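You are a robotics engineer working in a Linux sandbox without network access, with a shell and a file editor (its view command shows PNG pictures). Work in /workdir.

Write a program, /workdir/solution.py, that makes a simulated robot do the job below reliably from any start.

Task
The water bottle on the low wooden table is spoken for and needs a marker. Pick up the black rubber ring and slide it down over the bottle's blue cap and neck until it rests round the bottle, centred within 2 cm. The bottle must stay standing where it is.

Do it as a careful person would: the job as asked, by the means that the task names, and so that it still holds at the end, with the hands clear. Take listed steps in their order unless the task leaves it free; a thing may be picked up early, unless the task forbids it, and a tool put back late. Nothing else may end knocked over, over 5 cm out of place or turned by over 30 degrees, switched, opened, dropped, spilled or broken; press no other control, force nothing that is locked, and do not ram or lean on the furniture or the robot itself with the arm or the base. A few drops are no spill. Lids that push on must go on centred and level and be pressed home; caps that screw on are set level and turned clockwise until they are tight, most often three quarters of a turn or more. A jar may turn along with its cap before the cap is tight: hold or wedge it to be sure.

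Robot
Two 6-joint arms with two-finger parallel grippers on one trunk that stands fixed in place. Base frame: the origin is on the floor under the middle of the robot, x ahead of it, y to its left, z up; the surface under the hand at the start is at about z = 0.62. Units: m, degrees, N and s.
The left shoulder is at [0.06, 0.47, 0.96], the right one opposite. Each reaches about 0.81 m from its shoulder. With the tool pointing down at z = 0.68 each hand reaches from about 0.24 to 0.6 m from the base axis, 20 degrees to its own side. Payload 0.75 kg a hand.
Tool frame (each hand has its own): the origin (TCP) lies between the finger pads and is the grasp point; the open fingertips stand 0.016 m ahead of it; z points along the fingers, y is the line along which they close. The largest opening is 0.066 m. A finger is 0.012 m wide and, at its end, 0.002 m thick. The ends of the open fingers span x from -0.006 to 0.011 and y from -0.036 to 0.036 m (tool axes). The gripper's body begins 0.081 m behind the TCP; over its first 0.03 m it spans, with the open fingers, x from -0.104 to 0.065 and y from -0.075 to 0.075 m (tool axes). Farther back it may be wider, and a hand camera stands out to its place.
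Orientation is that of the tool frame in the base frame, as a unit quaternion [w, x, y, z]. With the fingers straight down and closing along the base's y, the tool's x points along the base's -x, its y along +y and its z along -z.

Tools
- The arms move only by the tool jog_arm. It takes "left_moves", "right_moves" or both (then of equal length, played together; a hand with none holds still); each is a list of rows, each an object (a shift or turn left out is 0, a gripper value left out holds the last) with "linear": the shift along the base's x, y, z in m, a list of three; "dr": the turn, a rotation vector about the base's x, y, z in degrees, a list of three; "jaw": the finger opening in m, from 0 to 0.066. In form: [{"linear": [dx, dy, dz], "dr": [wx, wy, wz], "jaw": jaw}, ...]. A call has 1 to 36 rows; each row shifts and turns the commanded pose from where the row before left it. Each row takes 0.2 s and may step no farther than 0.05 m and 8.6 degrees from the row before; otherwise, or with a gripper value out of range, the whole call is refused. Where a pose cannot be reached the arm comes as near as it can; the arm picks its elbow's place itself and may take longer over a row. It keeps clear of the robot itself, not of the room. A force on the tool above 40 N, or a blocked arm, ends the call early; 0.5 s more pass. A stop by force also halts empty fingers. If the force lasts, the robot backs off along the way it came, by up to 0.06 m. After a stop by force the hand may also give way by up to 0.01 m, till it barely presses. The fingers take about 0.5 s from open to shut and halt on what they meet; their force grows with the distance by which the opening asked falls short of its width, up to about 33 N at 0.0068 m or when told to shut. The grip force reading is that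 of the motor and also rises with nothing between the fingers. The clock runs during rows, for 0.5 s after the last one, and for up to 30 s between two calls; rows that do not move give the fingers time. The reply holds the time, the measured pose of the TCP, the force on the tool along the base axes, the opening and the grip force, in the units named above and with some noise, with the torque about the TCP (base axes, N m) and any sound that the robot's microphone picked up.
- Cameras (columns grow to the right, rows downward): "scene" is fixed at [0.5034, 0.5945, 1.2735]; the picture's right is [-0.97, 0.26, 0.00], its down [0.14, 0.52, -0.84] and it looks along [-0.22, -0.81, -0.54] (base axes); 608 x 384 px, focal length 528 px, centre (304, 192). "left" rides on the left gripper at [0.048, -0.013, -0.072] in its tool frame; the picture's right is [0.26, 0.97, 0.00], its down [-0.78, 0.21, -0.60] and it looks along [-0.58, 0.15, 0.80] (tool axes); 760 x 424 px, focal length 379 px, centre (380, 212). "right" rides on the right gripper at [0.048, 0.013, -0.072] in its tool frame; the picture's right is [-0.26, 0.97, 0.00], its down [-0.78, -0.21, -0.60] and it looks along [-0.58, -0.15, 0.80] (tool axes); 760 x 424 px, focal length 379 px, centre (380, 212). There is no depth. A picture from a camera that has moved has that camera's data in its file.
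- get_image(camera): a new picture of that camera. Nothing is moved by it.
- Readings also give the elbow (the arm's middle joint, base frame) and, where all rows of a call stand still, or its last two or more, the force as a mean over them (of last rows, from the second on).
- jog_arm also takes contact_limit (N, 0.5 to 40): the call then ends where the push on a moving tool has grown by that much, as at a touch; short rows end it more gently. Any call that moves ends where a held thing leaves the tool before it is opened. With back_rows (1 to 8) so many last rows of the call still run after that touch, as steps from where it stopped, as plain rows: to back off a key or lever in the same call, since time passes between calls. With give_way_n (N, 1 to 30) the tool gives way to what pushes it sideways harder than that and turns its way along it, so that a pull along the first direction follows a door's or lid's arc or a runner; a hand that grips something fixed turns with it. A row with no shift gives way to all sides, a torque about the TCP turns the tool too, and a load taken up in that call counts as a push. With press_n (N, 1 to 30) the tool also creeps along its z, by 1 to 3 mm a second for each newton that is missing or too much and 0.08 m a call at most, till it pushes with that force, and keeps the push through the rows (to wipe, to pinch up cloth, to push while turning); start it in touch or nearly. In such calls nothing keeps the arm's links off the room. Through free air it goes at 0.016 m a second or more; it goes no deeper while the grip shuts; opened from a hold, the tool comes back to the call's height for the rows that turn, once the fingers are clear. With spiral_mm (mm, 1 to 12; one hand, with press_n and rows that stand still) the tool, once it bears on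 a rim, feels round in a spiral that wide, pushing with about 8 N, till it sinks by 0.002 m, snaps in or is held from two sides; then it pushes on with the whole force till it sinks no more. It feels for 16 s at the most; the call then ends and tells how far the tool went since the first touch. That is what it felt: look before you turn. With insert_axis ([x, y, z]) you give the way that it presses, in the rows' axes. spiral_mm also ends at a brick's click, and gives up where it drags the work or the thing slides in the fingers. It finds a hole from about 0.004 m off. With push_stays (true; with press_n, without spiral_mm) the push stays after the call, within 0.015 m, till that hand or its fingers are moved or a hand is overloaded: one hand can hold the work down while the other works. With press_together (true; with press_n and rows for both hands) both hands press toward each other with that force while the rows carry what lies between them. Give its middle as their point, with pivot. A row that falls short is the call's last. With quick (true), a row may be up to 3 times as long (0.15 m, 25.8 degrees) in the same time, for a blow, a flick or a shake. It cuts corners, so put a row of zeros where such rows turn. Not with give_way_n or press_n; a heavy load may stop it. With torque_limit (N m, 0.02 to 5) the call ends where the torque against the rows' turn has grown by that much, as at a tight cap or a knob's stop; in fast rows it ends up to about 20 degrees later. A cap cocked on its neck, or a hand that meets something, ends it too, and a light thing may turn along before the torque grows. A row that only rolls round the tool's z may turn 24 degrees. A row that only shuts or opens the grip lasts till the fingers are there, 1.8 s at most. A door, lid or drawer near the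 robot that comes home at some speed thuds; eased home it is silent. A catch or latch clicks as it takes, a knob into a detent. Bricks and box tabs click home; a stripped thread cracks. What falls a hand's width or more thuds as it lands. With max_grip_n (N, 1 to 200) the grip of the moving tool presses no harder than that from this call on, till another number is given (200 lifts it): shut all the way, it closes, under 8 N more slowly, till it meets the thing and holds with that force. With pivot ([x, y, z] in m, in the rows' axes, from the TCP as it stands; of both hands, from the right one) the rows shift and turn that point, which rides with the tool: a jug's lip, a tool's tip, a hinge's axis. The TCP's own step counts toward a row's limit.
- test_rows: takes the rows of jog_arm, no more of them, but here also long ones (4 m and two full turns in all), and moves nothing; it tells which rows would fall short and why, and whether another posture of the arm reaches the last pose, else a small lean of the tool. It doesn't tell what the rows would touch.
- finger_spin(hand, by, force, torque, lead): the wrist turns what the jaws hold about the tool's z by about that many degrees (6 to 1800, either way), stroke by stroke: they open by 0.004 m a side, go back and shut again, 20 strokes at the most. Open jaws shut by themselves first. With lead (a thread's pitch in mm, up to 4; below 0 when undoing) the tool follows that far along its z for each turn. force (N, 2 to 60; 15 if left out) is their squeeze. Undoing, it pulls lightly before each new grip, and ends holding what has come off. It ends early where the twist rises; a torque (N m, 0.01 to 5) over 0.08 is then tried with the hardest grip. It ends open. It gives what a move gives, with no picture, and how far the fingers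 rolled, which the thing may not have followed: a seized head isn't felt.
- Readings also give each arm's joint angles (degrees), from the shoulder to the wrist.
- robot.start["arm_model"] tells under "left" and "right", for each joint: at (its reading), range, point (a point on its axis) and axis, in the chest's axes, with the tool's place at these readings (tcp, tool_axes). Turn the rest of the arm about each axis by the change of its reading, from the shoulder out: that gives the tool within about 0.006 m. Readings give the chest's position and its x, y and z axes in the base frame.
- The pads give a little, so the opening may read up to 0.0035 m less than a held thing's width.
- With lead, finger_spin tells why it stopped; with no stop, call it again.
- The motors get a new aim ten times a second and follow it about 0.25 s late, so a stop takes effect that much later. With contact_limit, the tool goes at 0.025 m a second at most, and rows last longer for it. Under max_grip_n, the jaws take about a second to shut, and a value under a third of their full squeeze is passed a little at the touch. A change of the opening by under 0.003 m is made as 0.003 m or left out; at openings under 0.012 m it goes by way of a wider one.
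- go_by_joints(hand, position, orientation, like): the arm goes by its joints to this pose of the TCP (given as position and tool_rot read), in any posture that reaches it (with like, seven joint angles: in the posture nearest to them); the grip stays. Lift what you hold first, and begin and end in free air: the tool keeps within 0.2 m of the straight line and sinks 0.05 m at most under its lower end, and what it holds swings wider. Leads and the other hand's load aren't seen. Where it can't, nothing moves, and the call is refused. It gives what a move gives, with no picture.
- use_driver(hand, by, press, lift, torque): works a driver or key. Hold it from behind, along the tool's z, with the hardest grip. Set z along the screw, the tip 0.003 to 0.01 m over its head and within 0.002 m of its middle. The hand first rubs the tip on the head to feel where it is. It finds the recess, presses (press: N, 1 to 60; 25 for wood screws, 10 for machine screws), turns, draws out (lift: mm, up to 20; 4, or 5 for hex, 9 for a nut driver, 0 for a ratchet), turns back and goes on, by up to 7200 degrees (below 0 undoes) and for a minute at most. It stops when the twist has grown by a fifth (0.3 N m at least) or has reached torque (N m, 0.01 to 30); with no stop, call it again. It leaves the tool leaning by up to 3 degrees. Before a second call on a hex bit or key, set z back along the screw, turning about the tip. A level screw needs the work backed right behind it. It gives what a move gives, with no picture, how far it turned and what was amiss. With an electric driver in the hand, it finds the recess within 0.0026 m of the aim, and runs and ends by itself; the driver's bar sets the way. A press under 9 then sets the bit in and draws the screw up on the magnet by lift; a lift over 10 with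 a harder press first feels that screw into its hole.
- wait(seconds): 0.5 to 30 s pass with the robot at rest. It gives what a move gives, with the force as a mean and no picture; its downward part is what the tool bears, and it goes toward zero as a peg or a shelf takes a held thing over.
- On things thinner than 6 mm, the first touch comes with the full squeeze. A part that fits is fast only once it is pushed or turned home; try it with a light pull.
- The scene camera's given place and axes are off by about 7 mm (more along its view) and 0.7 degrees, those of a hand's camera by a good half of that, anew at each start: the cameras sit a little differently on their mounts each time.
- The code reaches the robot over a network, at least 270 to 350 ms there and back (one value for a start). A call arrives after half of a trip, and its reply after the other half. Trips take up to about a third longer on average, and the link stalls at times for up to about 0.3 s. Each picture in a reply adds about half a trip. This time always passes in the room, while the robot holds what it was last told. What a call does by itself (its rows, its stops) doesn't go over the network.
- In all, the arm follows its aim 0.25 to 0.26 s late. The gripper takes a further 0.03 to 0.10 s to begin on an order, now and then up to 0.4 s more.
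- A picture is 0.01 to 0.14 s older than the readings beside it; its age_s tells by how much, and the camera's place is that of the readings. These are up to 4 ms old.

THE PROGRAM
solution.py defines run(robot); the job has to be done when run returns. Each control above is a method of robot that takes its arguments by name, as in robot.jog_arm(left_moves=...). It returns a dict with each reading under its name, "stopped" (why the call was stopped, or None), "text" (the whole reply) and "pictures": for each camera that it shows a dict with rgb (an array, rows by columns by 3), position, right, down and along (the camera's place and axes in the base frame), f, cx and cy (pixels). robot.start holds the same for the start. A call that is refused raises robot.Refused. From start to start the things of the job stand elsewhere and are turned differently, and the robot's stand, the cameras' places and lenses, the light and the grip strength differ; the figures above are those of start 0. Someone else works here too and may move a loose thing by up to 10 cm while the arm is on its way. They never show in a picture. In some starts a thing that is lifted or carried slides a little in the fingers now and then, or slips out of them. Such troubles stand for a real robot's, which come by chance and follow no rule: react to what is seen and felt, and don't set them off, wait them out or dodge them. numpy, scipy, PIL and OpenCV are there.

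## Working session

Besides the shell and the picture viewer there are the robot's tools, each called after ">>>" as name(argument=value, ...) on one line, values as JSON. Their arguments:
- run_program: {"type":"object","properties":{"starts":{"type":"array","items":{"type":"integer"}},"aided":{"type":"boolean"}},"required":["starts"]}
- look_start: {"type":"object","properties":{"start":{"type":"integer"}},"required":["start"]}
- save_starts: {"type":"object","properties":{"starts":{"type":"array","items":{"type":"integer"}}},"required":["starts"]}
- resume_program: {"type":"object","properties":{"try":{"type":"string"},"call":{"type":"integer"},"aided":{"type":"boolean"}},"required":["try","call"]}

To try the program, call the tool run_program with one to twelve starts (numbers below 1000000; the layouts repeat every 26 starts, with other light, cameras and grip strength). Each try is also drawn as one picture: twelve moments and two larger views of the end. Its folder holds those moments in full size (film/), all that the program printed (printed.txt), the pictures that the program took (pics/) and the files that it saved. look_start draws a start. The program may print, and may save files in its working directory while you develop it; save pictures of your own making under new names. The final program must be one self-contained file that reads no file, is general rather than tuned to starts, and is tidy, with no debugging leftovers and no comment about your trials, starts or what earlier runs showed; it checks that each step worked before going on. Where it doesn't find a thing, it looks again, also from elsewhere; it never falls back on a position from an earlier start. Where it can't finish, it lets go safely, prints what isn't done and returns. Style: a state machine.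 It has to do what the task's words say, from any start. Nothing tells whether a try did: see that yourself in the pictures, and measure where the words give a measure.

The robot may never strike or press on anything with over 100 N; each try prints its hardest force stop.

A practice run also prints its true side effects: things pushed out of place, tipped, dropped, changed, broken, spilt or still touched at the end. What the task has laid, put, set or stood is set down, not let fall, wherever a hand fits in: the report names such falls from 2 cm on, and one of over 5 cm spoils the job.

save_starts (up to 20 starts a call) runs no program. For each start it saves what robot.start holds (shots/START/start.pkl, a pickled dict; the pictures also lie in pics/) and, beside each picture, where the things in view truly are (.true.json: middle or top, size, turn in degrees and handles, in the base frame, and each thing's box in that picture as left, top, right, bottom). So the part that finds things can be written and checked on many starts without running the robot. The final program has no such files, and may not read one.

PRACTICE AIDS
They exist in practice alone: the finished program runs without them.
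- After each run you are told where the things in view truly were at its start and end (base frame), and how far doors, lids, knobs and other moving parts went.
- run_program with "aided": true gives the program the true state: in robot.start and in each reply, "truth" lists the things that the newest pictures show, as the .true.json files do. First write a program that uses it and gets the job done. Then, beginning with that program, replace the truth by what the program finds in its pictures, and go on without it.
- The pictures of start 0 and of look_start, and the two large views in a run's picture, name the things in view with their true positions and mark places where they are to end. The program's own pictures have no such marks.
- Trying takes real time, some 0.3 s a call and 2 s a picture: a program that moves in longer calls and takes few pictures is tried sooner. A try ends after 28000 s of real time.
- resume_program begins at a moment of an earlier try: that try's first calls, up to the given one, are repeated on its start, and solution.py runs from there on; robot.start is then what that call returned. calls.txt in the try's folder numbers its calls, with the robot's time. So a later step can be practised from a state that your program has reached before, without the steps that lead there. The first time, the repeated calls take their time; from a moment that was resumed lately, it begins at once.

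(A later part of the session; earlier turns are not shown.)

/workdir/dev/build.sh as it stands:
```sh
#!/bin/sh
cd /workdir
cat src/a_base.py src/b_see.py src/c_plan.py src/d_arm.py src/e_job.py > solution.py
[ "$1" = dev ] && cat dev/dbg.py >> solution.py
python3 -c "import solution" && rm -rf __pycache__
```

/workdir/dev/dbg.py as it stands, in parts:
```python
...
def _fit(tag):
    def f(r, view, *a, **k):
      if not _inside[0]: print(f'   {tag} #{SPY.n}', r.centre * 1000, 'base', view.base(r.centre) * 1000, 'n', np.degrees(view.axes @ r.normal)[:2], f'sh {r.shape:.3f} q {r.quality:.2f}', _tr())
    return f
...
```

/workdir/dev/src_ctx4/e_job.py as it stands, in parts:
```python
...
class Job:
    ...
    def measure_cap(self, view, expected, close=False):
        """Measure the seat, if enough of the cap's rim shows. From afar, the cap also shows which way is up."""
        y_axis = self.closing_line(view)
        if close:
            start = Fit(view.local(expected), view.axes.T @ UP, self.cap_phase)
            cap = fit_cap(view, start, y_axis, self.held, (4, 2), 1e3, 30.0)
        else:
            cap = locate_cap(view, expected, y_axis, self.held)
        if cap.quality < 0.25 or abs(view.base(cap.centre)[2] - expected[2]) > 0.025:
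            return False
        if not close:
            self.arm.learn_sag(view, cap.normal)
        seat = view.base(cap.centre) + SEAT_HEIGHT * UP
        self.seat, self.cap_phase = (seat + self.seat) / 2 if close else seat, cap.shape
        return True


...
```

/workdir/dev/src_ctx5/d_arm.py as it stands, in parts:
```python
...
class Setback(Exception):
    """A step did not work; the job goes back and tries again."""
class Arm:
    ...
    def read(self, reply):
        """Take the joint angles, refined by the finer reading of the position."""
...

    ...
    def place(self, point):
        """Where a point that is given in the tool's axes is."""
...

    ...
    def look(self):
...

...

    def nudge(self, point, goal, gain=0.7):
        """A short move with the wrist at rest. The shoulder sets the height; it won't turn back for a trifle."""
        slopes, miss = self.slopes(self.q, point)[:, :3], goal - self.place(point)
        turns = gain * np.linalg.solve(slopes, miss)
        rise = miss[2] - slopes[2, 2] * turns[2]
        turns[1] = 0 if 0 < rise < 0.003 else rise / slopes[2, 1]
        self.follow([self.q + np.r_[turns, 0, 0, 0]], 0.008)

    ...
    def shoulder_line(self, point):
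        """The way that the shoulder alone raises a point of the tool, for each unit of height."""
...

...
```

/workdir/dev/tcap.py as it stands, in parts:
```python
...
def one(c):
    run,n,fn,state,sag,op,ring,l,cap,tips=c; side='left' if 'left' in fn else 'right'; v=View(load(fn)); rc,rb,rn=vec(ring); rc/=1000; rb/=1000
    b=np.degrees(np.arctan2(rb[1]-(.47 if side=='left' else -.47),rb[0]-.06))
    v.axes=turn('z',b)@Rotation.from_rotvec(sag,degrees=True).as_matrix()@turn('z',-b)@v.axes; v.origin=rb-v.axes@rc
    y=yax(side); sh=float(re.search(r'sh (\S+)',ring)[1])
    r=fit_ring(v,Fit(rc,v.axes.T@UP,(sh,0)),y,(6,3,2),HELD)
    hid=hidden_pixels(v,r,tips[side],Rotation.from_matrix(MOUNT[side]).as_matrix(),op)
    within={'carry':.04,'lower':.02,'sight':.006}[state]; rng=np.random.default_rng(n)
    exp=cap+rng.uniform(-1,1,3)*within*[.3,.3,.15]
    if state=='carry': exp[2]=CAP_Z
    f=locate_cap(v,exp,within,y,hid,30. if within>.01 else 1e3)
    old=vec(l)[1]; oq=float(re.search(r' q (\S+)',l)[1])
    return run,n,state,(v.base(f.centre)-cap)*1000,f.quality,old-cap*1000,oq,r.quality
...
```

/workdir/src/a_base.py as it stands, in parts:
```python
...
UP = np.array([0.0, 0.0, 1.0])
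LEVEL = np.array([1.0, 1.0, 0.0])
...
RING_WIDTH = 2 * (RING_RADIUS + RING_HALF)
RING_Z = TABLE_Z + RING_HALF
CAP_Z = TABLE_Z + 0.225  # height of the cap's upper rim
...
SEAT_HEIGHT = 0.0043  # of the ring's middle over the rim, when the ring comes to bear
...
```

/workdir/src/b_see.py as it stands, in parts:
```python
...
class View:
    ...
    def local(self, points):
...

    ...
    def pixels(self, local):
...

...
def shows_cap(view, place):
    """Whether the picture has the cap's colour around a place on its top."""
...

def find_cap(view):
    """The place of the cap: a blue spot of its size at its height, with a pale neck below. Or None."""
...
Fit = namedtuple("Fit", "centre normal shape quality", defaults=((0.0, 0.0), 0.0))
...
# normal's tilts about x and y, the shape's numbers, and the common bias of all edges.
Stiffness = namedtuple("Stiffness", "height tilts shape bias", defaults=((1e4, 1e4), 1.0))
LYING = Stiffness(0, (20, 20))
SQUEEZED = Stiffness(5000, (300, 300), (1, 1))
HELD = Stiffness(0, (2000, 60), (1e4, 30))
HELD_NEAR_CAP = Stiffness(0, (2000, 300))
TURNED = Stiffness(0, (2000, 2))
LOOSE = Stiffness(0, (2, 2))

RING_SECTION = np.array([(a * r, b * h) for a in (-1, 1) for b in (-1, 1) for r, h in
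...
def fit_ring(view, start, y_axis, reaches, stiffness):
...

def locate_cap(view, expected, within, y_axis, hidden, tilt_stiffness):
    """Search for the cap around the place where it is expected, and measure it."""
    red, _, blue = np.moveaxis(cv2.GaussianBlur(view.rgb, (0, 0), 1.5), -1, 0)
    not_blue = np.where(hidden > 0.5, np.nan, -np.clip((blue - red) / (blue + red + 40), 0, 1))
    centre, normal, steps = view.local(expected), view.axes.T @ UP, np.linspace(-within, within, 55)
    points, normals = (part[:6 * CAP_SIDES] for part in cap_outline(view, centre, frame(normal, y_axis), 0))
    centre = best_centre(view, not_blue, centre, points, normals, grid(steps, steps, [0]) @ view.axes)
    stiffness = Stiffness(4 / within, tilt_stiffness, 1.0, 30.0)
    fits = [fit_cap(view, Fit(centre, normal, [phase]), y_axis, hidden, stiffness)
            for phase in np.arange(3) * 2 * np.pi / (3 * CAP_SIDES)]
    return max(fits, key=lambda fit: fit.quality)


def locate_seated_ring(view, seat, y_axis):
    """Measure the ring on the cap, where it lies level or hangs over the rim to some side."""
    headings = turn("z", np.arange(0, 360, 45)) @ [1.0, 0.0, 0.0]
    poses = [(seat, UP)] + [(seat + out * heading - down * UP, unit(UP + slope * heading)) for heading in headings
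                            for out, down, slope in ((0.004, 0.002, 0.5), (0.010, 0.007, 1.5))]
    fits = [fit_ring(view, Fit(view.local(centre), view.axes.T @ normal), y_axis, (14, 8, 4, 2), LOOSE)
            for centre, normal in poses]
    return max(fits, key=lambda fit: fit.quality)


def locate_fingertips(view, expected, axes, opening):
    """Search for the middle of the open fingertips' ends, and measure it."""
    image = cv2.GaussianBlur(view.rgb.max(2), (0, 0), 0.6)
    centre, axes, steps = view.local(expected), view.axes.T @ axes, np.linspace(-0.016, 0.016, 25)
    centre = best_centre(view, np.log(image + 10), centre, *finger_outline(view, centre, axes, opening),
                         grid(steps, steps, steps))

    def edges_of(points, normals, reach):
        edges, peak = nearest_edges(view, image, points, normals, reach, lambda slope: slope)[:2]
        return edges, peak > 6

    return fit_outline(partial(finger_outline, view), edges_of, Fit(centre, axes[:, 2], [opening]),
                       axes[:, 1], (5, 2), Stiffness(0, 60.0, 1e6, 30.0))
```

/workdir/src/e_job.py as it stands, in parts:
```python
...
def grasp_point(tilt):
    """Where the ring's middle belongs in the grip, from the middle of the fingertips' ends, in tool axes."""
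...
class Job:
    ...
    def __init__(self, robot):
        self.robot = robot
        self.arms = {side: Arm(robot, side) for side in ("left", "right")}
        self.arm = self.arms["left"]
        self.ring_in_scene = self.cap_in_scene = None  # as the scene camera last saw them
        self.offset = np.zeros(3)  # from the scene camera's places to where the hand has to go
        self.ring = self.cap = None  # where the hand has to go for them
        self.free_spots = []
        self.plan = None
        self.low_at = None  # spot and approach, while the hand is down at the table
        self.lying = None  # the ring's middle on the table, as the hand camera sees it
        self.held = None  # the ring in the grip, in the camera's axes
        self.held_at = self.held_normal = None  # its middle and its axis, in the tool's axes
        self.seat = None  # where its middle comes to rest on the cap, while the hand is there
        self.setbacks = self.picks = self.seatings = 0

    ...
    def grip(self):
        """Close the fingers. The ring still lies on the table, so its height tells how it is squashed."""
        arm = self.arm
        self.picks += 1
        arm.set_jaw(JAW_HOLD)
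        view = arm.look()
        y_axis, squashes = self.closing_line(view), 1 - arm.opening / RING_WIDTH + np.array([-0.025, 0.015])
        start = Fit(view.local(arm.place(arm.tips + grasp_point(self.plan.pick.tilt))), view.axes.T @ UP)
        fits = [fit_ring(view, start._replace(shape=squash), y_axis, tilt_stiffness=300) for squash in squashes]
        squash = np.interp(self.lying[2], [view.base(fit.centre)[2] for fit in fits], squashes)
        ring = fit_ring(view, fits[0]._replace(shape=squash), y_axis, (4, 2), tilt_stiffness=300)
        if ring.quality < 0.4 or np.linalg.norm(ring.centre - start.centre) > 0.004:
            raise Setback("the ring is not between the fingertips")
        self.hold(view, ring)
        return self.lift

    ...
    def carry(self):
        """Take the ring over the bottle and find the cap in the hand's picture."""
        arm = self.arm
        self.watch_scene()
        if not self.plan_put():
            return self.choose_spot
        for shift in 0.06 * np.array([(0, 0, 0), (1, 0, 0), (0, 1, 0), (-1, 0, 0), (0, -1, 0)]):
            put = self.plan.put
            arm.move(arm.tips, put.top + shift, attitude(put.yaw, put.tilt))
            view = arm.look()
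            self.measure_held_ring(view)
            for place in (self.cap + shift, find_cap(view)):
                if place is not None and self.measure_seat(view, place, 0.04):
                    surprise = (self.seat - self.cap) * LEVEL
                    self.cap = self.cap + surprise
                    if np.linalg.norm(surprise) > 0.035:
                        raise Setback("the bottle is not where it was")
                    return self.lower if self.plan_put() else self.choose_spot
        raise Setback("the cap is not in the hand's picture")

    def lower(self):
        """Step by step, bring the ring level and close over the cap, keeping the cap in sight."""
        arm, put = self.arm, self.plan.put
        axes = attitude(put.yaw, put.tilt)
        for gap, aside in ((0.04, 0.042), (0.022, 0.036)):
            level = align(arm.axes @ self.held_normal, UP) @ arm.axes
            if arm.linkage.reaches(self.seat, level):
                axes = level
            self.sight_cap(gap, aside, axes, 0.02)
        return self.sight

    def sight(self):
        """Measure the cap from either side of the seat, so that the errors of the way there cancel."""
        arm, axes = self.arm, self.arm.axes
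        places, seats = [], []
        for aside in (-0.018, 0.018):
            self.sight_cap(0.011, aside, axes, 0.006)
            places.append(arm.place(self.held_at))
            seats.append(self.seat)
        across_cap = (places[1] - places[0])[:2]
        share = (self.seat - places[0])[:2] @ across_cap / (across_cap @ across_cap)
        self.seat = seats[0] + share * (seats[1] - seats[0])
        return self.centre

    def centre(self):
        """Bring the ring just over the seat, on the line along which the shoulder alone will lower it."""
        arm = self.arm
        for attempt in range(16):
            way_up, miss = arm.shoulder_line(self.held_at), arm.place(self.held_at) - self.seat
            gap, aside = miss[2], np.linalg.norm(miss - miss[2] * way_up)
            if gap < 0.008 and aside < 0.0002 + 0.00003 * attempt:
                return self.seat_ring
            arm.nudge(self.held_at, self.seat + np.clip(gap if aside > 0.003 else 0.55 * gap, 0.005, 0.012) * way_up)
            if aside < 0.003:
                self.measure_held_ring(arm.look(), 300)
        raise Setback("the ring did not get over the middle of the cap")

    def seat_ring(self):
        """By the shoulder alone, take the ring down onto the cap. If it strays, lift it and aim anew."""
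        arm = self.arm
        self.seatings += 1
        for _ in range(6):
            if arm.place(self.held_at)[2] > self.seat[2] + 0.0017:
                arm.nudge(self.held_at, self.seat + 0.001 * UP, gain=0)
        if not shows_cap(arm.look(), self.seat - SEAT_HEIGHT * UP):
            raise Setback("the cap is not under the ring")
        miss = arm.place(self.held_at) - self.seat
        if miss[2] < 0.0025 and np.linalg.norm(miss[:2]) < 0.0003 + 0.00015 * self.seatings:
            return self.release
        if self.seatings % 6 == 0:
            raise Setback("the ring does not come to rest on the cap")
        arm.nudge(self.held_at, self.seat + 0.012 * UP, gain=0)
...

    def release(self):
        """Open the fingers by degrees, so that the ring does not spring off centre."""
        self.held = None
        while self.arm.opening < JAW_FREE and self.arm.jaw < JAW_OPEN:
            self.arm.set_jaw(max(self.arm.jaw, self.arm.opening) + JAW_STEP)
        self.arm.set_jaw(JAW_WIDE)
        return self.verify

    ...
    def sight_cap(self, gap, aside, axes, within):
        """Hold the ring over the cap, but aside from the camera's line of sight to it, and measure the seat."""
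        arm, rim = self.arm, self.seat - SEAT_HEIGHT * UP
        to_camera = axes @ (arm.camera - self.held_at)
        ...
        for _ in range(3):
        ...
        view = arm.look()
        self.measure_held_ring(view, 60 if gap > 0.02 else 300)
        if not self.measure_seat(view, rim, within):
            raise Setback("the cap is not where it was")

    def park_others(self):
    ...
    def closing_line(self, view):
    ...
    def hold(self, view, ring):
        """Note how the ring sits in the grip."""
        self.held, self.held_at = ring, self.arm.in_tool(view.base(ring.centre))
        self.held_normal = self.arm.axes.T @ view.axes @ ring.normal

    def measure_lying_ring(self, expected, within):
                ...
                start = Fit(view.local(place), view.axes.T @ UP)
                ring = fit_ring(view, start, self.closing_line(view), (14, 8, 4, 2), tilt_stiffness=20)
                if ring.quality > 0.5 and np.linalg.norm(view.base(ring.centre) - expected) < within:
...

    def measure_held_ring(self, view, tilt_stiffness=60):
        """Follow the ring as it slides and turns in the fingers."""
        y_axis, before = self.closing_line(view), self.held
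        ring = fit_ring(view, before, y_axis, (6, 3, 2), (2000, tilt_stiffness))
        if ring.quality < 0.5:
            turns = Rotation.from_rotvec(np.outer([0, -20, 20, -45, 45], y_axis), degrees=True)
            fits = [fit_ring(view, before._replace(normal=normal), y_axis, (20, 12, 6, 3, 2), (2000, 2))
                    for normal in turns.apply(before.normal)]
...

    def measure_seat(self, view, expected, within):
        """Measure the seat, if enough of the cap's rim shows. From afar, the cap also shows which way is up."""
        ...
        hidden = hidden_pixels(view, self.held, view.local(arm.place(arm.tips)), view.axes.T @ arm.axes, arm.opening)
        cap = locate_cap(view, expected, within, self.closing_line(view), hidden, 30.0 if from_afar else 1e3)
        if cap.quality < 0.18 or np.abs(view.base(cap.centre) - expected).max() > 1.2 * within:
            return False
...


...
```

```bash
cd /workdir; python3 - <<'E'
def rep(a,b,n=1):
    global s
    assert s.count(a)==n,(a,s.count(a)); s=s.replace(a,b)
p='src/b_see.py'; s=open(p).read()
rep('''LYING = Stiffness(0, (20, 20))
SQUEEZED = Stiffness(5000, (300, 300), (1, 1))
HELD = Stiffness(0, (2000, 60), (1e4, 30))
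HELD_NEAR_CAP = Stiffness(0, (2000, 300))
TURNED = Stiffness(0, (2000, 2))
LOOSE = Stiffness(0, (2, 2))
''','''RING_LYING = Stiffness(0, 20)
RING_SQUEEZED = Stiffness(5000, 300, 1)
RING_HELD = Stiffness(0, (2000, 60), (1e4, 30))
RING_NEAR_CAP = Stiffness(0, (2000, 300))
RING_TURNED = Stiffness(0, (2000, 2))
RING_LOOSE = Stiffness(0, 2)
CAP_FAR = Stiffness(400, 30, 1, 30)
CAP_NEAR = Stiffness(400, 1000, 1, 30)
FINGERS = Stiffness(0, 60, 1e6, 30)
''')
rep('defaults=((1e4, 1e4), 1.0))','defaults=(1e4, 1))')
rep("(14, 8, 4, 2), LOOSE)","(14, 8, 4, 2), RING_LOOSE)")
rep("Stiffness(0, 60.0, 1e6, 30.0))","FINGERS)")
rep("    stiffness = Stiffness(4 / within, tilt_stiffness, 1.0, 30.0)\n","")
rep("def locate_cap(view, expected, within, y_axis, hidden, tilt_stiffness):","def locate_cap(view, expected, within, y_axis, hidden, stiffness):")
open(p,'w').write(s)

p='src/d_arm.py'; s=open(p).read()
rep('''    def nudge(self, point, goal, gain=0.7):
        """A short move with the wrist at rest. The shoulder sets the height; it won't turn back for a trifle."""''','''    def nudge(self, point, goal, gain=0.7, slack=0.0):
        """A short move with the wrist at rest. The shoulder sets the height; it won't turn back for a trifle.

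        Nor does it turn if the point is too high by less than the slack.
        """''')
rep("0 if 0 < rise < 0.003","0 if -slack < rise < 0.003")
open(p,'w').write(s)

p='src/e_job.py'; s=open(p).read()
rep('''        self.held_at = self.held_normal = None  # its middle and its axis, in the tool's axes
''','''        self.held_at = self.held_normal = None  # its middle and its axis, in the tool's axes
        self.held_opening = None  # the fingers' opening, when it was last measured
''')
a=s.index("        y_axis, squashes = "); b=s.index("        self.hold(view, ring)\n        return self.lift")
s=s[:a]+'''        between = np.append(arm.place(arm.tips + grasp_point(self.plan.pick.tilt))[:2], self.lying[2])
        start = Fit(view.local(between), view.axes.T @ UP, (1 - arm.opening / RING_WIDTH, 0.0))
        ring = fit_ring(view, start, self.closing_line(view), (12, 6, 3, 2), RING_SQUEEZED)
        if ring.quality < 0.4 or np.linalg.norm(ring.centre - start.centre) > 0.004:
            raise Setback("the ring is not between the fingertips")
'''+s[b:]
rep('''            for place in (self.cap + shift, find_cap(view)):
                if place is not None and self.measure_seat(view, place, 0.04):
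''','''            for place in (self.cap + shift, find_cap(view)):
                if place is not None and self.measure_seat(view, place + (self.lying[2] - RING_Z) * UP, 0.04):
''')
rep('''            self.sight_cap(gap, aside, axes, 0.02)
''','''            if not self.sight_cap(gap, aside, axes, 0.02):
                raise Setback("the cap is not where it was")
''')
a=s.index('    def sight(self):'); b=s.index('    def release(self):')
s=s[:a]+'''    def sight(self):
        """Measure the cap from close by. Looks from either side of the seat cancel the errors of the way there."""
        arm, axes = self.arm, self.arm.axes
        sides = (0.018,) if self.plan.put.tilt > 8 else (-0.018, 0.018)
        looks = [(arm.place(self.held_at), self.seat) for aside in sides if self.sight_cap(0.011, aside, axes, 0.006)]
        if not looks:
            raise Setback("the cap is not where it was")
        if len(looks) == 2:
            (first, first_seat), (second, second_seat) = looks
            way = (second - first) * LEVEL
            self.seat = first_seat + (second_seat - first_seat) * ((self.seat - first) @ way / (way @ way))
        return self.centre

    def centre(self):
        """Bring the ring just over the seat, on the line along which the shoulder alone will lower it."""
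        arm = self.arm
        for attempt in range(16):
            way_up, miss = arm.shoulder_line(self.held_at), arm.place(self.held_at) - self.seat
            gap, aside = miss[2], np.linalg.norm(miss - miss[2] * way_up)
            if 0.0015 < gap < 0.008 and aside < 0.0002 + 0.00003 * attempt:
                return self.seat_ring
            next_gap = np.clip(gap if aside > 0.003 else 0.55 * gap, 0.005, 0.012)
            arm.nudge(self.held_at, self.seat + next_gap * way_up, slack=0.0025)
        raise Setback("the ring did not get over the middle of the cap")

    def seat_ring(self):
        """By the shoulder alone, take the ring down onto the cap. If it strays, lift it and aim anew."""
        arm = self.arm
        self.seatings += 1
        for _ in range(6):
            if arm.place(self.held_at)[2] > self.seat[2] + 0.0017:
                arm.nudge(self.held_at, self.seat + 0.001 * UP, gain=0)
        view = arm.look()
        if not shows_cap(view, self.seat - SEAT_HEIGHT * UP):
            raise Setback("the cap is not under the ring")
        ring = fit_ring(view, self.held, self.closing_line(view), (6, 3, 2), RING_NEAR_CAP)
        slid = ring.quality < 0.2 or np.linalg.norm(view.pixels(ring.centre) - view.pixels(self.held.centre)) > 3
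        miss = arm.place(self.held_at) - self.seat
        if not slid and miss[2] < 0.0025 and np.linalg.norm(miss[:2]) < 0.0003 + 0.00015 * self.seatings:
            return self.release
        if self.seatings % 6 == 0:
            raise Setback("the ring does not come to rest on the cap")
        arm.nudge(self.held_at, self.seat + 0.012 * UP, gain=0)
        return self.sight

'''+s[b:]
rep('''        self.measure_held_ring(view, 60 if gap > 0.02 else 300)
        if not self.measure_seat(view, rim, within):
            raise Setback("the cap is not where it was")
''','''        self.measure_held_ring(view, RING_HELD if gap > 0.02 else RING_NEAR_CAP)
        return self.measure_seat(view, rim, within)
''')
rep('''        self.held_normal = self.arm.axes.T @ view.axes @ ring.normal
''','''        self.held_normal, self.held_opening = self.arm.axes.T @ view.axes @ ring.normal, self.arm.opening
''')
rep("(14, 8, 4, 2), tilt_stiffness=20)","(14, 8, 4, 2), RING_LYING)")
rep('''    def measure_held_ring(self, view, tilt_stiffness=60):
        """Follow the ring as it slides and turns in the fingers."""
        y_axis, before = self.closing_line(view), self.held
        ring = fit_ring(view, before, y_axis, (6, 3, 2), (2000, tilt_stiffness))
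        if ring.quality < 0.5:
''','''    def measure_held_ring(self, view, stiffness=RING_HELD):
        """Follow the ring as it slides, turns and is squashed further in the fingers."""
        y_axis, further = self.closing_line(view), (self.held_opening - self.arm.opening) / RING_WIDTH
        before = self.held._replace(shape=self.held.shape + [further, 0])
        ring = fit_ring(view, before, y_axis, (6, 3, 2), stiffness)
        if ring.quality < 0.6:
''')
rep("(20, 12, 6, 3, 2), (2000, 2))","(20, 12, 6, 3, 2), RING_TURNED)")
rep("hidden, 30.0 if from_afar else 1e3)","hidden, CAP_FAR if from_afar else CAP_NEAR)")
rep("cap.quality < 0.18","cap.quality < 0.2")
open(p,'w').write(s)

p='dev/dbg.py'; s=open(p).read()
rep("f'sh {r.shape:.3f} q","f'sh {r.shape[0]:.3f} sl {np.degrees(r.shape[-1]):.1f} q")
open(p,'w').write(s)
p='dev/tcap.py'; s=open(p).read()
rep("(6,3,2),HELD)","(6,3,2),RING_HELD)"); rep("30. if within>.01 else 1e3","CAP_FAR if within>.01 else CAP_NEAR"); rep("    if state=='carry': exp[2]=CAP_Z\n","")
rep("[.3,.3,.15]","[.3,.3,.1]")
open(p,'w').write(s)
E
python3 dev/tcap.py $(ls runs | grep "^03[01]"); sh dev/build.sh dev; rm -f log.txt; grep -n "Fit(" src/*.py
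```

```text
030_start10 72 lower new [ 0.65  0.08 -0.6 ] q0.39 old [ 0.67  0.06 -0.6 ] q0.40 ringq 0.91
030_start12 36 lower new [1.08 1.92 0.27] q0.35 old [1.15 1.91 0.14] q0.36 ringq 0.95
030_start12 38 sight new [-4.17 -1.83  1.13] q0.35 old [-4.17 -1.82  1.12] q0.35 ringq 0.91
030_start15 76 lower new [-0.07  1.04 -0.03] q0.35 old [-0.08  1.03  0.05] q0.36 ringq 0.93
030_start16 69 carry new [-0.52 -0.13 -0.72] q0.55 old [-0.22 -0.35 -1.37] q0.55 ringq 0.92
030_start3 80 lower new [ 0.36  0.94 -0.07] q0.29 old [0.23 0.99 0.3 ] q0.29 ringq 0.94
030_start3 82 lower new [0.01 0.69 0.3 ] q0.25 old [-0.09  0.74  0.65] q0.27 ringq 0.95
031_start18 29 carry new [-0.03 -1.75 -0.73] q0.29 old [ 0.08 -1.76 -0.87] q0.29 ringq 0.88
031_start18 33 lower new [-0.32  0.25  0.16] q0.34 old [-0.25  0.24 -0.  ] q0.33 ringq 0.93
031_start18 35 sight new [-1.13 -2.3  -1.19] q0.38 old [-1.12 -2.29 -1.2 ] q0.39 ringq 0.86
031_start19 62 sight new [ 0.93 -0.72  0.74] q0.25 old [ 63.51  87.82 -97.97] q0.16 ringq 0.79
031_start19 68 carry new [-2.71 -7.04  0.64] q0.16 old [  4.42   6.76 -16.85] q0.26 ringq 0.89
031_start19 70 lower new [ 0.88 -0.95 -0.11] q0.54 old [-0.14 -1.29 -7.28] q0.20 ringq 0.88
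031_start19 72 lower new [ 0.31 -2.12  0.26] q0.55 old [-1.31 -2.91 -6.16] q0.16 ringq 0.82
031_start19 126 carry new [ 1.84  1.64 -1.41] q0.48 old [  3.01   5.96 -14.34] q0.23 ringq 0.85
031_start19 129 lower new [ 0.27 -1.65 -0.22] q0.53 old [ 0.36 -1.44 -8.93] q0.21 ringq 0.89
031_start19 134 sight new [ 1.43 -0.65  0.02] q0.31 old [ 58.06  83.47 -81.82] q0.28 ringq 0.74
031_start19 140 carry new [ 0.52 -0.27 -0.43] q0.53 old [ 0.7   0.15 -1.06] q0.53 ringq 0.87
031_start19 147 sight new [ 1.04 -0.61  0.57] q0.42 old [ 41.13  60.73 -66.41] q0.16 ringq 0.80
031_start19 153 carry new [-1.51 -4.08 -2.99] q0.12 old [  8.11  15.18 -26.62] q0.21 ringq 0.87
031_start19 229 sight new [ 1.07 -0.76  0.71] q0.42 old [ 1.02 -0.84  0.75] q0.39 ringq 0.81
031_start21 35 carry new [-0.35 -0.52  1.29] q0.46 old [-0.58 -0.58  0.25] q0.42 ringq 0.96
031_start22 39 carry new [ 0.13 -0.08 -0.44] q0.39 old [ 0.22 -0.03 -0.08] q0.41 ringq 0.96
031_start22 48 sight new [ 3.06  1.09 -0.74] q0.39 old [ 3.06  1.1  -0.79] q0.39 ringq 0.81
031_start23 34 lower new [ 0.02  0.49 -0.12] q0.35 old [ 0.02  0.49 -0.06] q0.35 ringq 0.95
031_start24 101 lower new [-0.07  0.14 -0.25] q0.35 old [ 0.02  0.14 -0.45] q0.35 ringq 0.93
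031_start24 103 lower new [ 0.18  0.47 -0.38] q0.29 old [ 0.2   0.48 -0.47] q0.29 ringq 0.95
031_start25 70 lower new [-0.74 -0.72 -0.18] q0.37 old [-0.74 -0.71 -0.19] q0.38 ringq 0.94
031_start25 73 lower new [-0.48 -0.19 -0.28] q0.31 old [-0.49 -0.18 -0.2 ] q0.31 ringq 0.95
144 q pct [0.12 0.25 0.35 0.52 0.61] ringq [0.74 0.79 0.81 0.91 0.95]
src/b_see.py:235:    return Fit(x[:3], pose(x)[1][:, 2], x[6:], borne_out)
src/b_see.py:286:    fits = [fit_cap(view, Fit(centre, normal, [phase]), y_axis, hidden, stiffness)
src/b_see.py:296:    fits = [fit_ring(view, Fit(view.local(centre), view.axes.T @ normal), y_axis, (14, 8, 4, 2), RING_LOOSE)
src/b_see.py:312:    return fit_outline(partial(finger_outline, view), edges_of, Fit(centre, axes[:, 2], [opening]),
src/e_job.py:150:        start = Fit(view.local(between), view.axes.T @ UP, (1 - arm.opening / RING_WIDTH, 0.0))
src/e_job.py:406:                start = Fit(view.local(place), view.axes.T @ UP)
```

```bash
cd /workdir; python3 - <<'E'
def rep(a,b,n=1):
    global s
    assert s.count(a)==n,(a,s.count(a)); s=s.replace(a,b)
p='src/e_job.py'; s=open(p).read()
a=s.index('        """Measure the cap from close by.'); b=s.index('        if not looks:')
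s=s[:a]+'''        """Measure the cap from either side of the seat, so that the errors of the way there cancel."""
        arm, axes, looks = self.arm, self.arm.axes, []
        for aside in (-0.018, 0.018):
            if self.sight_cap(0.011, aside, axes, 0.006):
                looks.append((arm.place(self.held_at), self.seat))
'''+s[b:]
open(p,'w').write(s)
E
sh dev/build.sh dev; rm -f log.txt
```

```text
(no output)
```

>>> run_program(starts=[20,19,12,14,22,17,18,6,1,5], aided=true)

```text
start 20: the program ran to its end; ended at 93 s after 53 calls; force stops 0; side effects: none; picture: runs/032_start20/film.png
truly, at the start (base frame, m): rubber sealing ring middle [0.288, 0.015, 0.623], turned -98.0 degrees; water bottle middle [0.499, 0.095, 0.733], turned 108.0 degrees; copper washer middle [0.374, -0.25, 0.622], turned 90.0 degrees
truly, at the end (base frame, m): rubber sealing ring middle [0.498, 0.096, 0.849], turned -23.0 degrees; water bottle middle [0.499, 0.095, 0.733], turned 108.0 degrees
   plan left c1.9 yaw -107 tilt 12.5 spot None
   RELEASE miss [0.15 0.17 0.25] seatings 1 q [-39.73  53.09  52.57  -3.61  60.71   2.8 ]
   SEATED [-1.5   0.52 -1.47] in tool [ 1.72 -0.62  1.16] normal [10.13 -2.51] q 0.84  ring[0.498, 0.096, 0.849] t9 bot[0.499, 0.095] t0
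The ring rests on the cap, 2 mm off the bottle's axis and 10 degrees off level. Its hole is narrower than the cap, so it has not gone down the neck.
end 53 92.2  ring[0.498, 0.096, 0.849] t9 bot[0.499, 0.095] t0

start 19: the program ran to its end; ended at 119 s after 75 calls; force stops 0; side effects: none; picture: runs/032_start19/film.png
truly, at the start (base frame, m): rubber sealing ring middle [0.439, -0.006, 0.623], turned 52.0 degrees; water bottle middle [0.343, 0.124, 0.733], turned -100.0 degrees; copper washer middle [0.41, -0.255, 0.622], turned 90.0 degrees
truly, at the end (base frame, m): rubber sealing ring middle [0.343, 0.125, 0.849], turned 48.0 degrees; water bottle middle [0.343, 0.124, 0.733], turned -100.0 degrees
   plan right c8.0 yaw 67 tilt 25.0 spot None
   RELEASE miss [-0.43  0.09 -0.25] seatings 2 q [64.72 64.76 33.16  0.1  56.94  2.  ]
   SEATED [-0.29  1.42 -1.26] in tool [-0.53  0.91  1.61] normal [-5.57  4.77] q 0.62  ring[0.343, 0.125, 0.849] t8 bot[0.343, 0.124] t0
The ring rests on the cap, 1 mm off the bottle's axis and 7 degrees off level. Its hole is narrower than the cap, so it has not gone down the neck.
end 75 118.2  ring[0.343, 0.125, 0.849] t8 bot[0.343, 0.124] t0

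start 12: the program ran to its end; ended at 116 s after 76 calls; force stops 0; side effects: none; picture: runs/032_start12/film.png
truly, at the start (base frame, m): rubber sealing ring middle [0.4, 0.089, 0.623], turned 18.0 degrees; water bottle middle [0.324, 0.18, 0.733], turned 28.0 degrees; copper washer middle [0.462, -0.2, 0.622], turned 90.0 degrees
truly, at the end (base frame, m): rubber sealing ring middle [0.324, 0.178, 0.847], turned 0.0 degrees; water bottle middle [0.324, 0.18, 0.733], turned 28.0 degrees
   plan left c3.6 yaw -19 tilt 2.5 spot None
   RELEASE miss [0.14 0.13 0.88] seatings 2 q [-49.4   28.45  95.07   3.8   55.46  -5.  ]
   SEATED [-0.09 -2.16 -2.99] in tool [-1.5  -1.53  3.  ] normal [-11.31 -11.72] q 0.78  ring[0.324, 0.178, 0.847] t18 bot[0.324, 0.18] t0
The ring rests on the cap, 2 mm off the bottle's axis and 17 degrees off level. Its hole is narrower than the cap, so it has not gone down the neck.
end 76 115.8  ring[0.324, 0.178, 0.847] t18 bot[0.324, 0.18] t0

start 14: the program ran to its end; ended at 143 s after 91 calls; force stops 0; side effects: none; picture: runs/032_start14/film.png
truly, at the start (base frame, m): rubber sealing ring middle [0.307, -0.035, 0.623], turned -121.0 degrees; water bottle middle [0.496, 0.101, 0.733], turned 123.0 degrees
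truly, at the end (base frame, m): rubber sealing ring middle [0.498, 0.104, 0.847], turned -67.0 degrees; water bottle middle [0.496, 0.101, 0.733], turned 124.0 degrees; napkin middle [0.399, 0.85, 0.622], its own corners [[0.529, 0.789, 0.621], [0.527, 0.795, 0.622], [0.521, 0.791, 0.623], [0.519, 0.787, 0.624]], 26% lying open
   plan left c1.9 yaw -110 tilt 12.5 spot None
Setback: the plan does not suit the place where the ring truly lies.
   plan left c2.5 yaw -93 tilt 15.0 spot None
   RELEASE miss [-0.05  0.33  0.81] seatings 3 q [-39.16  53.06  53.27  -1.39  62.95  -0.7 ]
   SEATED [ 2.1   2.16 -3.65] in tool [0.5  3.03 3.6 ] normal [ 4.76 20.4 ] q 0.69  ring[0.498, 0.104, 0.847] t22 bot[0.496, 0.101] t0
The ring rests on the cap, 3 mm off the bottle's axis and 21 degrees off level. Its hole is narrower than the cap, so it has not gone down the neck.
end 91 142.3  ring[0.498, 0.104, 0.847] t22 bot[0.496, 0.101] t0

start 22: the program ran to its end; ended at 167 s after 101 calls; force stops 0; side effects: none; picture: runs/032_start22/film.png
truly, at the start (base frame, m): rubber sealing ring middle [0.38, 0.047, 0.623], turned -119.0 degrees; water bottle middle [0.474, 0.005, 0.733], turned 8.0 degrees; copper washer middle [0.446, 0.3, 0.622], turned -90.0 degrees
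truly, at the end (base frame, m): rubber sealing ring middle [0.473, 0.006, 0.849], turned 159.0 degrees; water bottle middle [0.474, 0.005, 0.733], turned 8.0 degrees; napkin middle [0.351, -0.8, 0.622], its own corners [[0.221, -0.739, 0.621], [0.223, -0.745, 0.622], [0.229, -0.741, 0.623], [0.231, -0.737, 0.624]], 26% lying open
   plan left c6.3 yaw -159 tilt -20.0 spot None
Setback: the plan does not suit the place where the ring truly lies.
   plan left c6.7 yaw -172 tilt -25.0 spot None
   RELEASE miss [-0.24  0.5   0.7 ] seatings 3 q [ -44.25   55.13   53.93  -14.58   48.73 -139.7 ]
   SEATED [-0.56  1.06 -0.82] in tool [-1.4   0.32  0.19] normal [-2.75  0.12] q 0.96  ring[0.473, 0.006, 0.849] t5 bot[0.474, 0.005] t0
The ring rests on the cap, 1 mm off the bottle's axis and 3 degrees off level. Its hole is narrower than the cap, so it has not gone down the neck.
end 101 166.8  ring[0.473, 0.006, 0.849] t5 bot[0.474, 0.005] t0

start 17: the program ran to its end; ended at 168 s after 101 calls; force stops 0; side effects: none; picture: runs/032_start17/film.png
truly, at the start (base frame, m): rubber sealing ring middle [0.402, -0.145, 0.623], turned 146.0 degrees; water bottle middle [0.505, 0.045, 0.733], turned 61.0 degrees
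truly, at the end (base frame, m): rubber sealing ring middle [0.505, 0.046, 0.849], turned -175.0 degrees; water bottle middle [0.505, 0.045, 0.733], turned 62.0 degrees
   plan right c7.6 yaw 44 tilt 7.5 spot [ 0.35 -0.01  0.62]
   plan left c3.0 yaw -58 tilt 17.5 spot None
   RELEASE miss [ 0.05  0.05 -0.52] seatings 1 q [-40.69  58.24  43.56  -8.3   61.25   2.6 ]
   SEATED [-0.79  0.93 -0.89] in tool [1.4  0.16 0.54] normal [1.83 0.88] q 0.88  ring[0.505, 0.046, 0.849] t2 bot[0.505, 0.045] t0
The ring rests on the cap, 1 mm off the bottle's axis and 2 degrees off level. Its hole is narrower than the cap, so it has not gone down the neck.
end 101 167.6  ring[0.505, 0.046, 0.849] t2 bot[0.505, 0.045] t0

start 18: the program ran to its end; ended at 97 s after 60 calls; force stops 0; side effects: none; picture: runs/032_start18/film.png
truly, at the start (base frame, m): rubber sealing ring middle [0.384, 0.006, 0.623], turned -58.0 degrees; water bottle middle [0.557, 0.182, 0.733], turned 25.0 degrees; copper washer middle [0.46, -0.211, 0.622], turned 90.0 degrees
truly, at the end (base frame, m): rubber sealing ring middle [0.558, 0.182, 0.849], turned -33.0 degrees; water bottle middle [0.557, 0.182, 0.733], turned 25.0 degrees; napkin middle [0.399, 0.8, 0.622], its own corners [[0.529, 0.74, 0.621], [0.527, 0.746, 0.622], [0.521, 0.741, 0.623], [0.518, 0.737, 0.624]], 26% lying open
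   plan left c1.3 yaw -56 tilt 12.5 spot None
   RELEASE miss [0.15 0.35 1.13] seatings 1 q [-31.05  53.78  51.99   3.28  62.    -2.3 ]
   SEATED [0.2  0.35 0.11] in tool [-0.02  0.4  -0.11] normal [-2.7   2.08] q 0.93  ring[0.558, 0.182, 0.849] t2 bot[0.557, 0.182] t0
The ring rests on the cap, 0 mm off the bottle's axis and 3 degrees off level. Its hole is narrower than the cap, so it has not gone down the neck.
end 60 96.1  ring[0.558, 0.182, 0.849] t2 bot[0.557, 0.182] t0

start 6: the program ran to its end; ended at 137 s after 90 calls; force stops 0; side effects: none; picture: runs/032_start6/film.png
truly, at the start (base frame, m): rubber sealing ring middle [0.474, 0.153, 0.623], turned 143.0 degrees; water bottle middle [0.397, 0.176, 0.733], turned 6.0 degrees; copper washer middle [0.46, -0.129, 0.622], turned 90.0 degrees
truly, at the end (base frame, m): rubber sealing ring middle [0.396, 0.177, 0.849], turned 100.0 degrees; water bottle middle [0.397, 0.176, 0.733], turned 6.0 degrees; napkin middle [0.399, 0.85, 0.622], its own corners [[0.529, 0.79, 0.621], [0.527, 0.796, 0.622], [0.521, 0.791, 0.623], [0.518, 0.787, 0.624]], 26% lying open
   plan left c12.1 yaw 7 tilt -2.5 spot None
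   RELEASE miss [-0.72  0.2   0.67] seatings 3 q [-40.89  41.03  73.85  -1.4   71.47   0.1 ]
   SEATED [-0.67  0.87 -2.13] in tool [0.81 0.22 2.25] normal [ 8.96 -1.16] q 0.82  ring[0.396, 0.177, 0.849] t8 bot[0.397, 0.176] t0
The ring rests on the cap, 1 mm off the bottle's axis and 9 degrees off level. Its hole is narrower than the cap, so it has not gone down the neck.
end 90 136.5  ring[0.396, 0.177, 0.849] t8 bot[0.397, 0.176] t0

start 1: the program ran to its end; ended at 105 s after 68 calls; force stops 0; side effects: none; picture: runs/032_start1/film.png
truly, at the start (base frame, m): rubber sealing ring middle [0.355, -0.058, 0.623], turned 73.0 degrees; water bottle middle [0.524, 0.057, 0.733], turned 72.0 degrees
truly, at the end (base frame, m): rubber sealing ring middle [0.522, 0.059, 0.849], turned 95.0 degrees; water bottle middle [0.524, 0.057, 0.733], turned 72.0 degrees
   plan left c5.5 yaw -59 tilt 22.5 spot None
   RELEASE miss [-0.12 -0.06 -0.38] seatings 2 q [-41.63  56.49  48.3   -1.01  52.91  -0.3 ]
   SEATED [-2.21  1.87 -1.33] in tool [ 3.18 -0.05  0.22] normal [10.77 -2.9 ] q 0.81  ring[0.522, 0.059, 0.849] t12 bot[0.524, 0.057] t0
The ring rests on the cap, 3 mm off the bottle's axis and 11 degrees off level. Its hole is narrower than the cap, so it has not gone down the neck.
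end 68 104.7  ring[0.522, 0.059, 0.849] t12 bot[0.524, 0.057] t0

start 5: the program ran to its end; ended at 179 s after 107 calls; force stops 1, the hardest at 40 N; side effects: none; picture: runs/032_start5/film.png
truly, at the start (base frame, m): rubber sealing ring middle [0.381, -0.137, 0.623], turned -128.0 degrees; water bottle middle [0.462, 0.117, 0.733], turned 171.0 degrees; copper washer middle [0.516, -0.25, 0.622], turned 90.0 degrees
truly, at the end (base frame, m): rubber sealing ring middle [0.463, 0.118, 0.848], turned -136.0 degrees; water bottle middle [0.462, 0.117, 0.733], turned 171.0 degrees; napkin middle [0.399, 0.85, 0.622], its own corners [[0.529, 0.789, 0.621], [0.527, 0.795, 0.622], [0.521, 0.791, 0.623], [0.519, 0.787, 0.624]], 26% lying open
   plan right c5.1 yaw 46 tilt 7.5 spot [0.31 0.01 0.62]
Setback: the right arm was stopped: stopped in row 1 (right hand): the force on the tool passed its limit at 40 N (the readings are from after the stop); the commanded po
   plan left c0.3 yaw -32 tilt -2.5 spot None
   RELEASE miss [ 0.44 -0.26  0.47] seatings 2 q [-40.57  57.48  44.05  -2.03  83.06  43.8 ]
   SEATED [ 0.18  1.57 -2.92] in tool [1.34 0.39 3.02] normal [ 28.2  -17.11] q 0.84  ring[0.463, 0.118, 0.848] t11 bot[0.462, 0.117] t0
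The ring rests on the cap, 2 mm off the bottle's axis and 35 degrees off level. Its hole is narrower than the cap, so it has not gone down the neck.
end 107 177.9  ring[0.463, 0.118, 0.848] t11 bot[0.462, 0.117] t0
```

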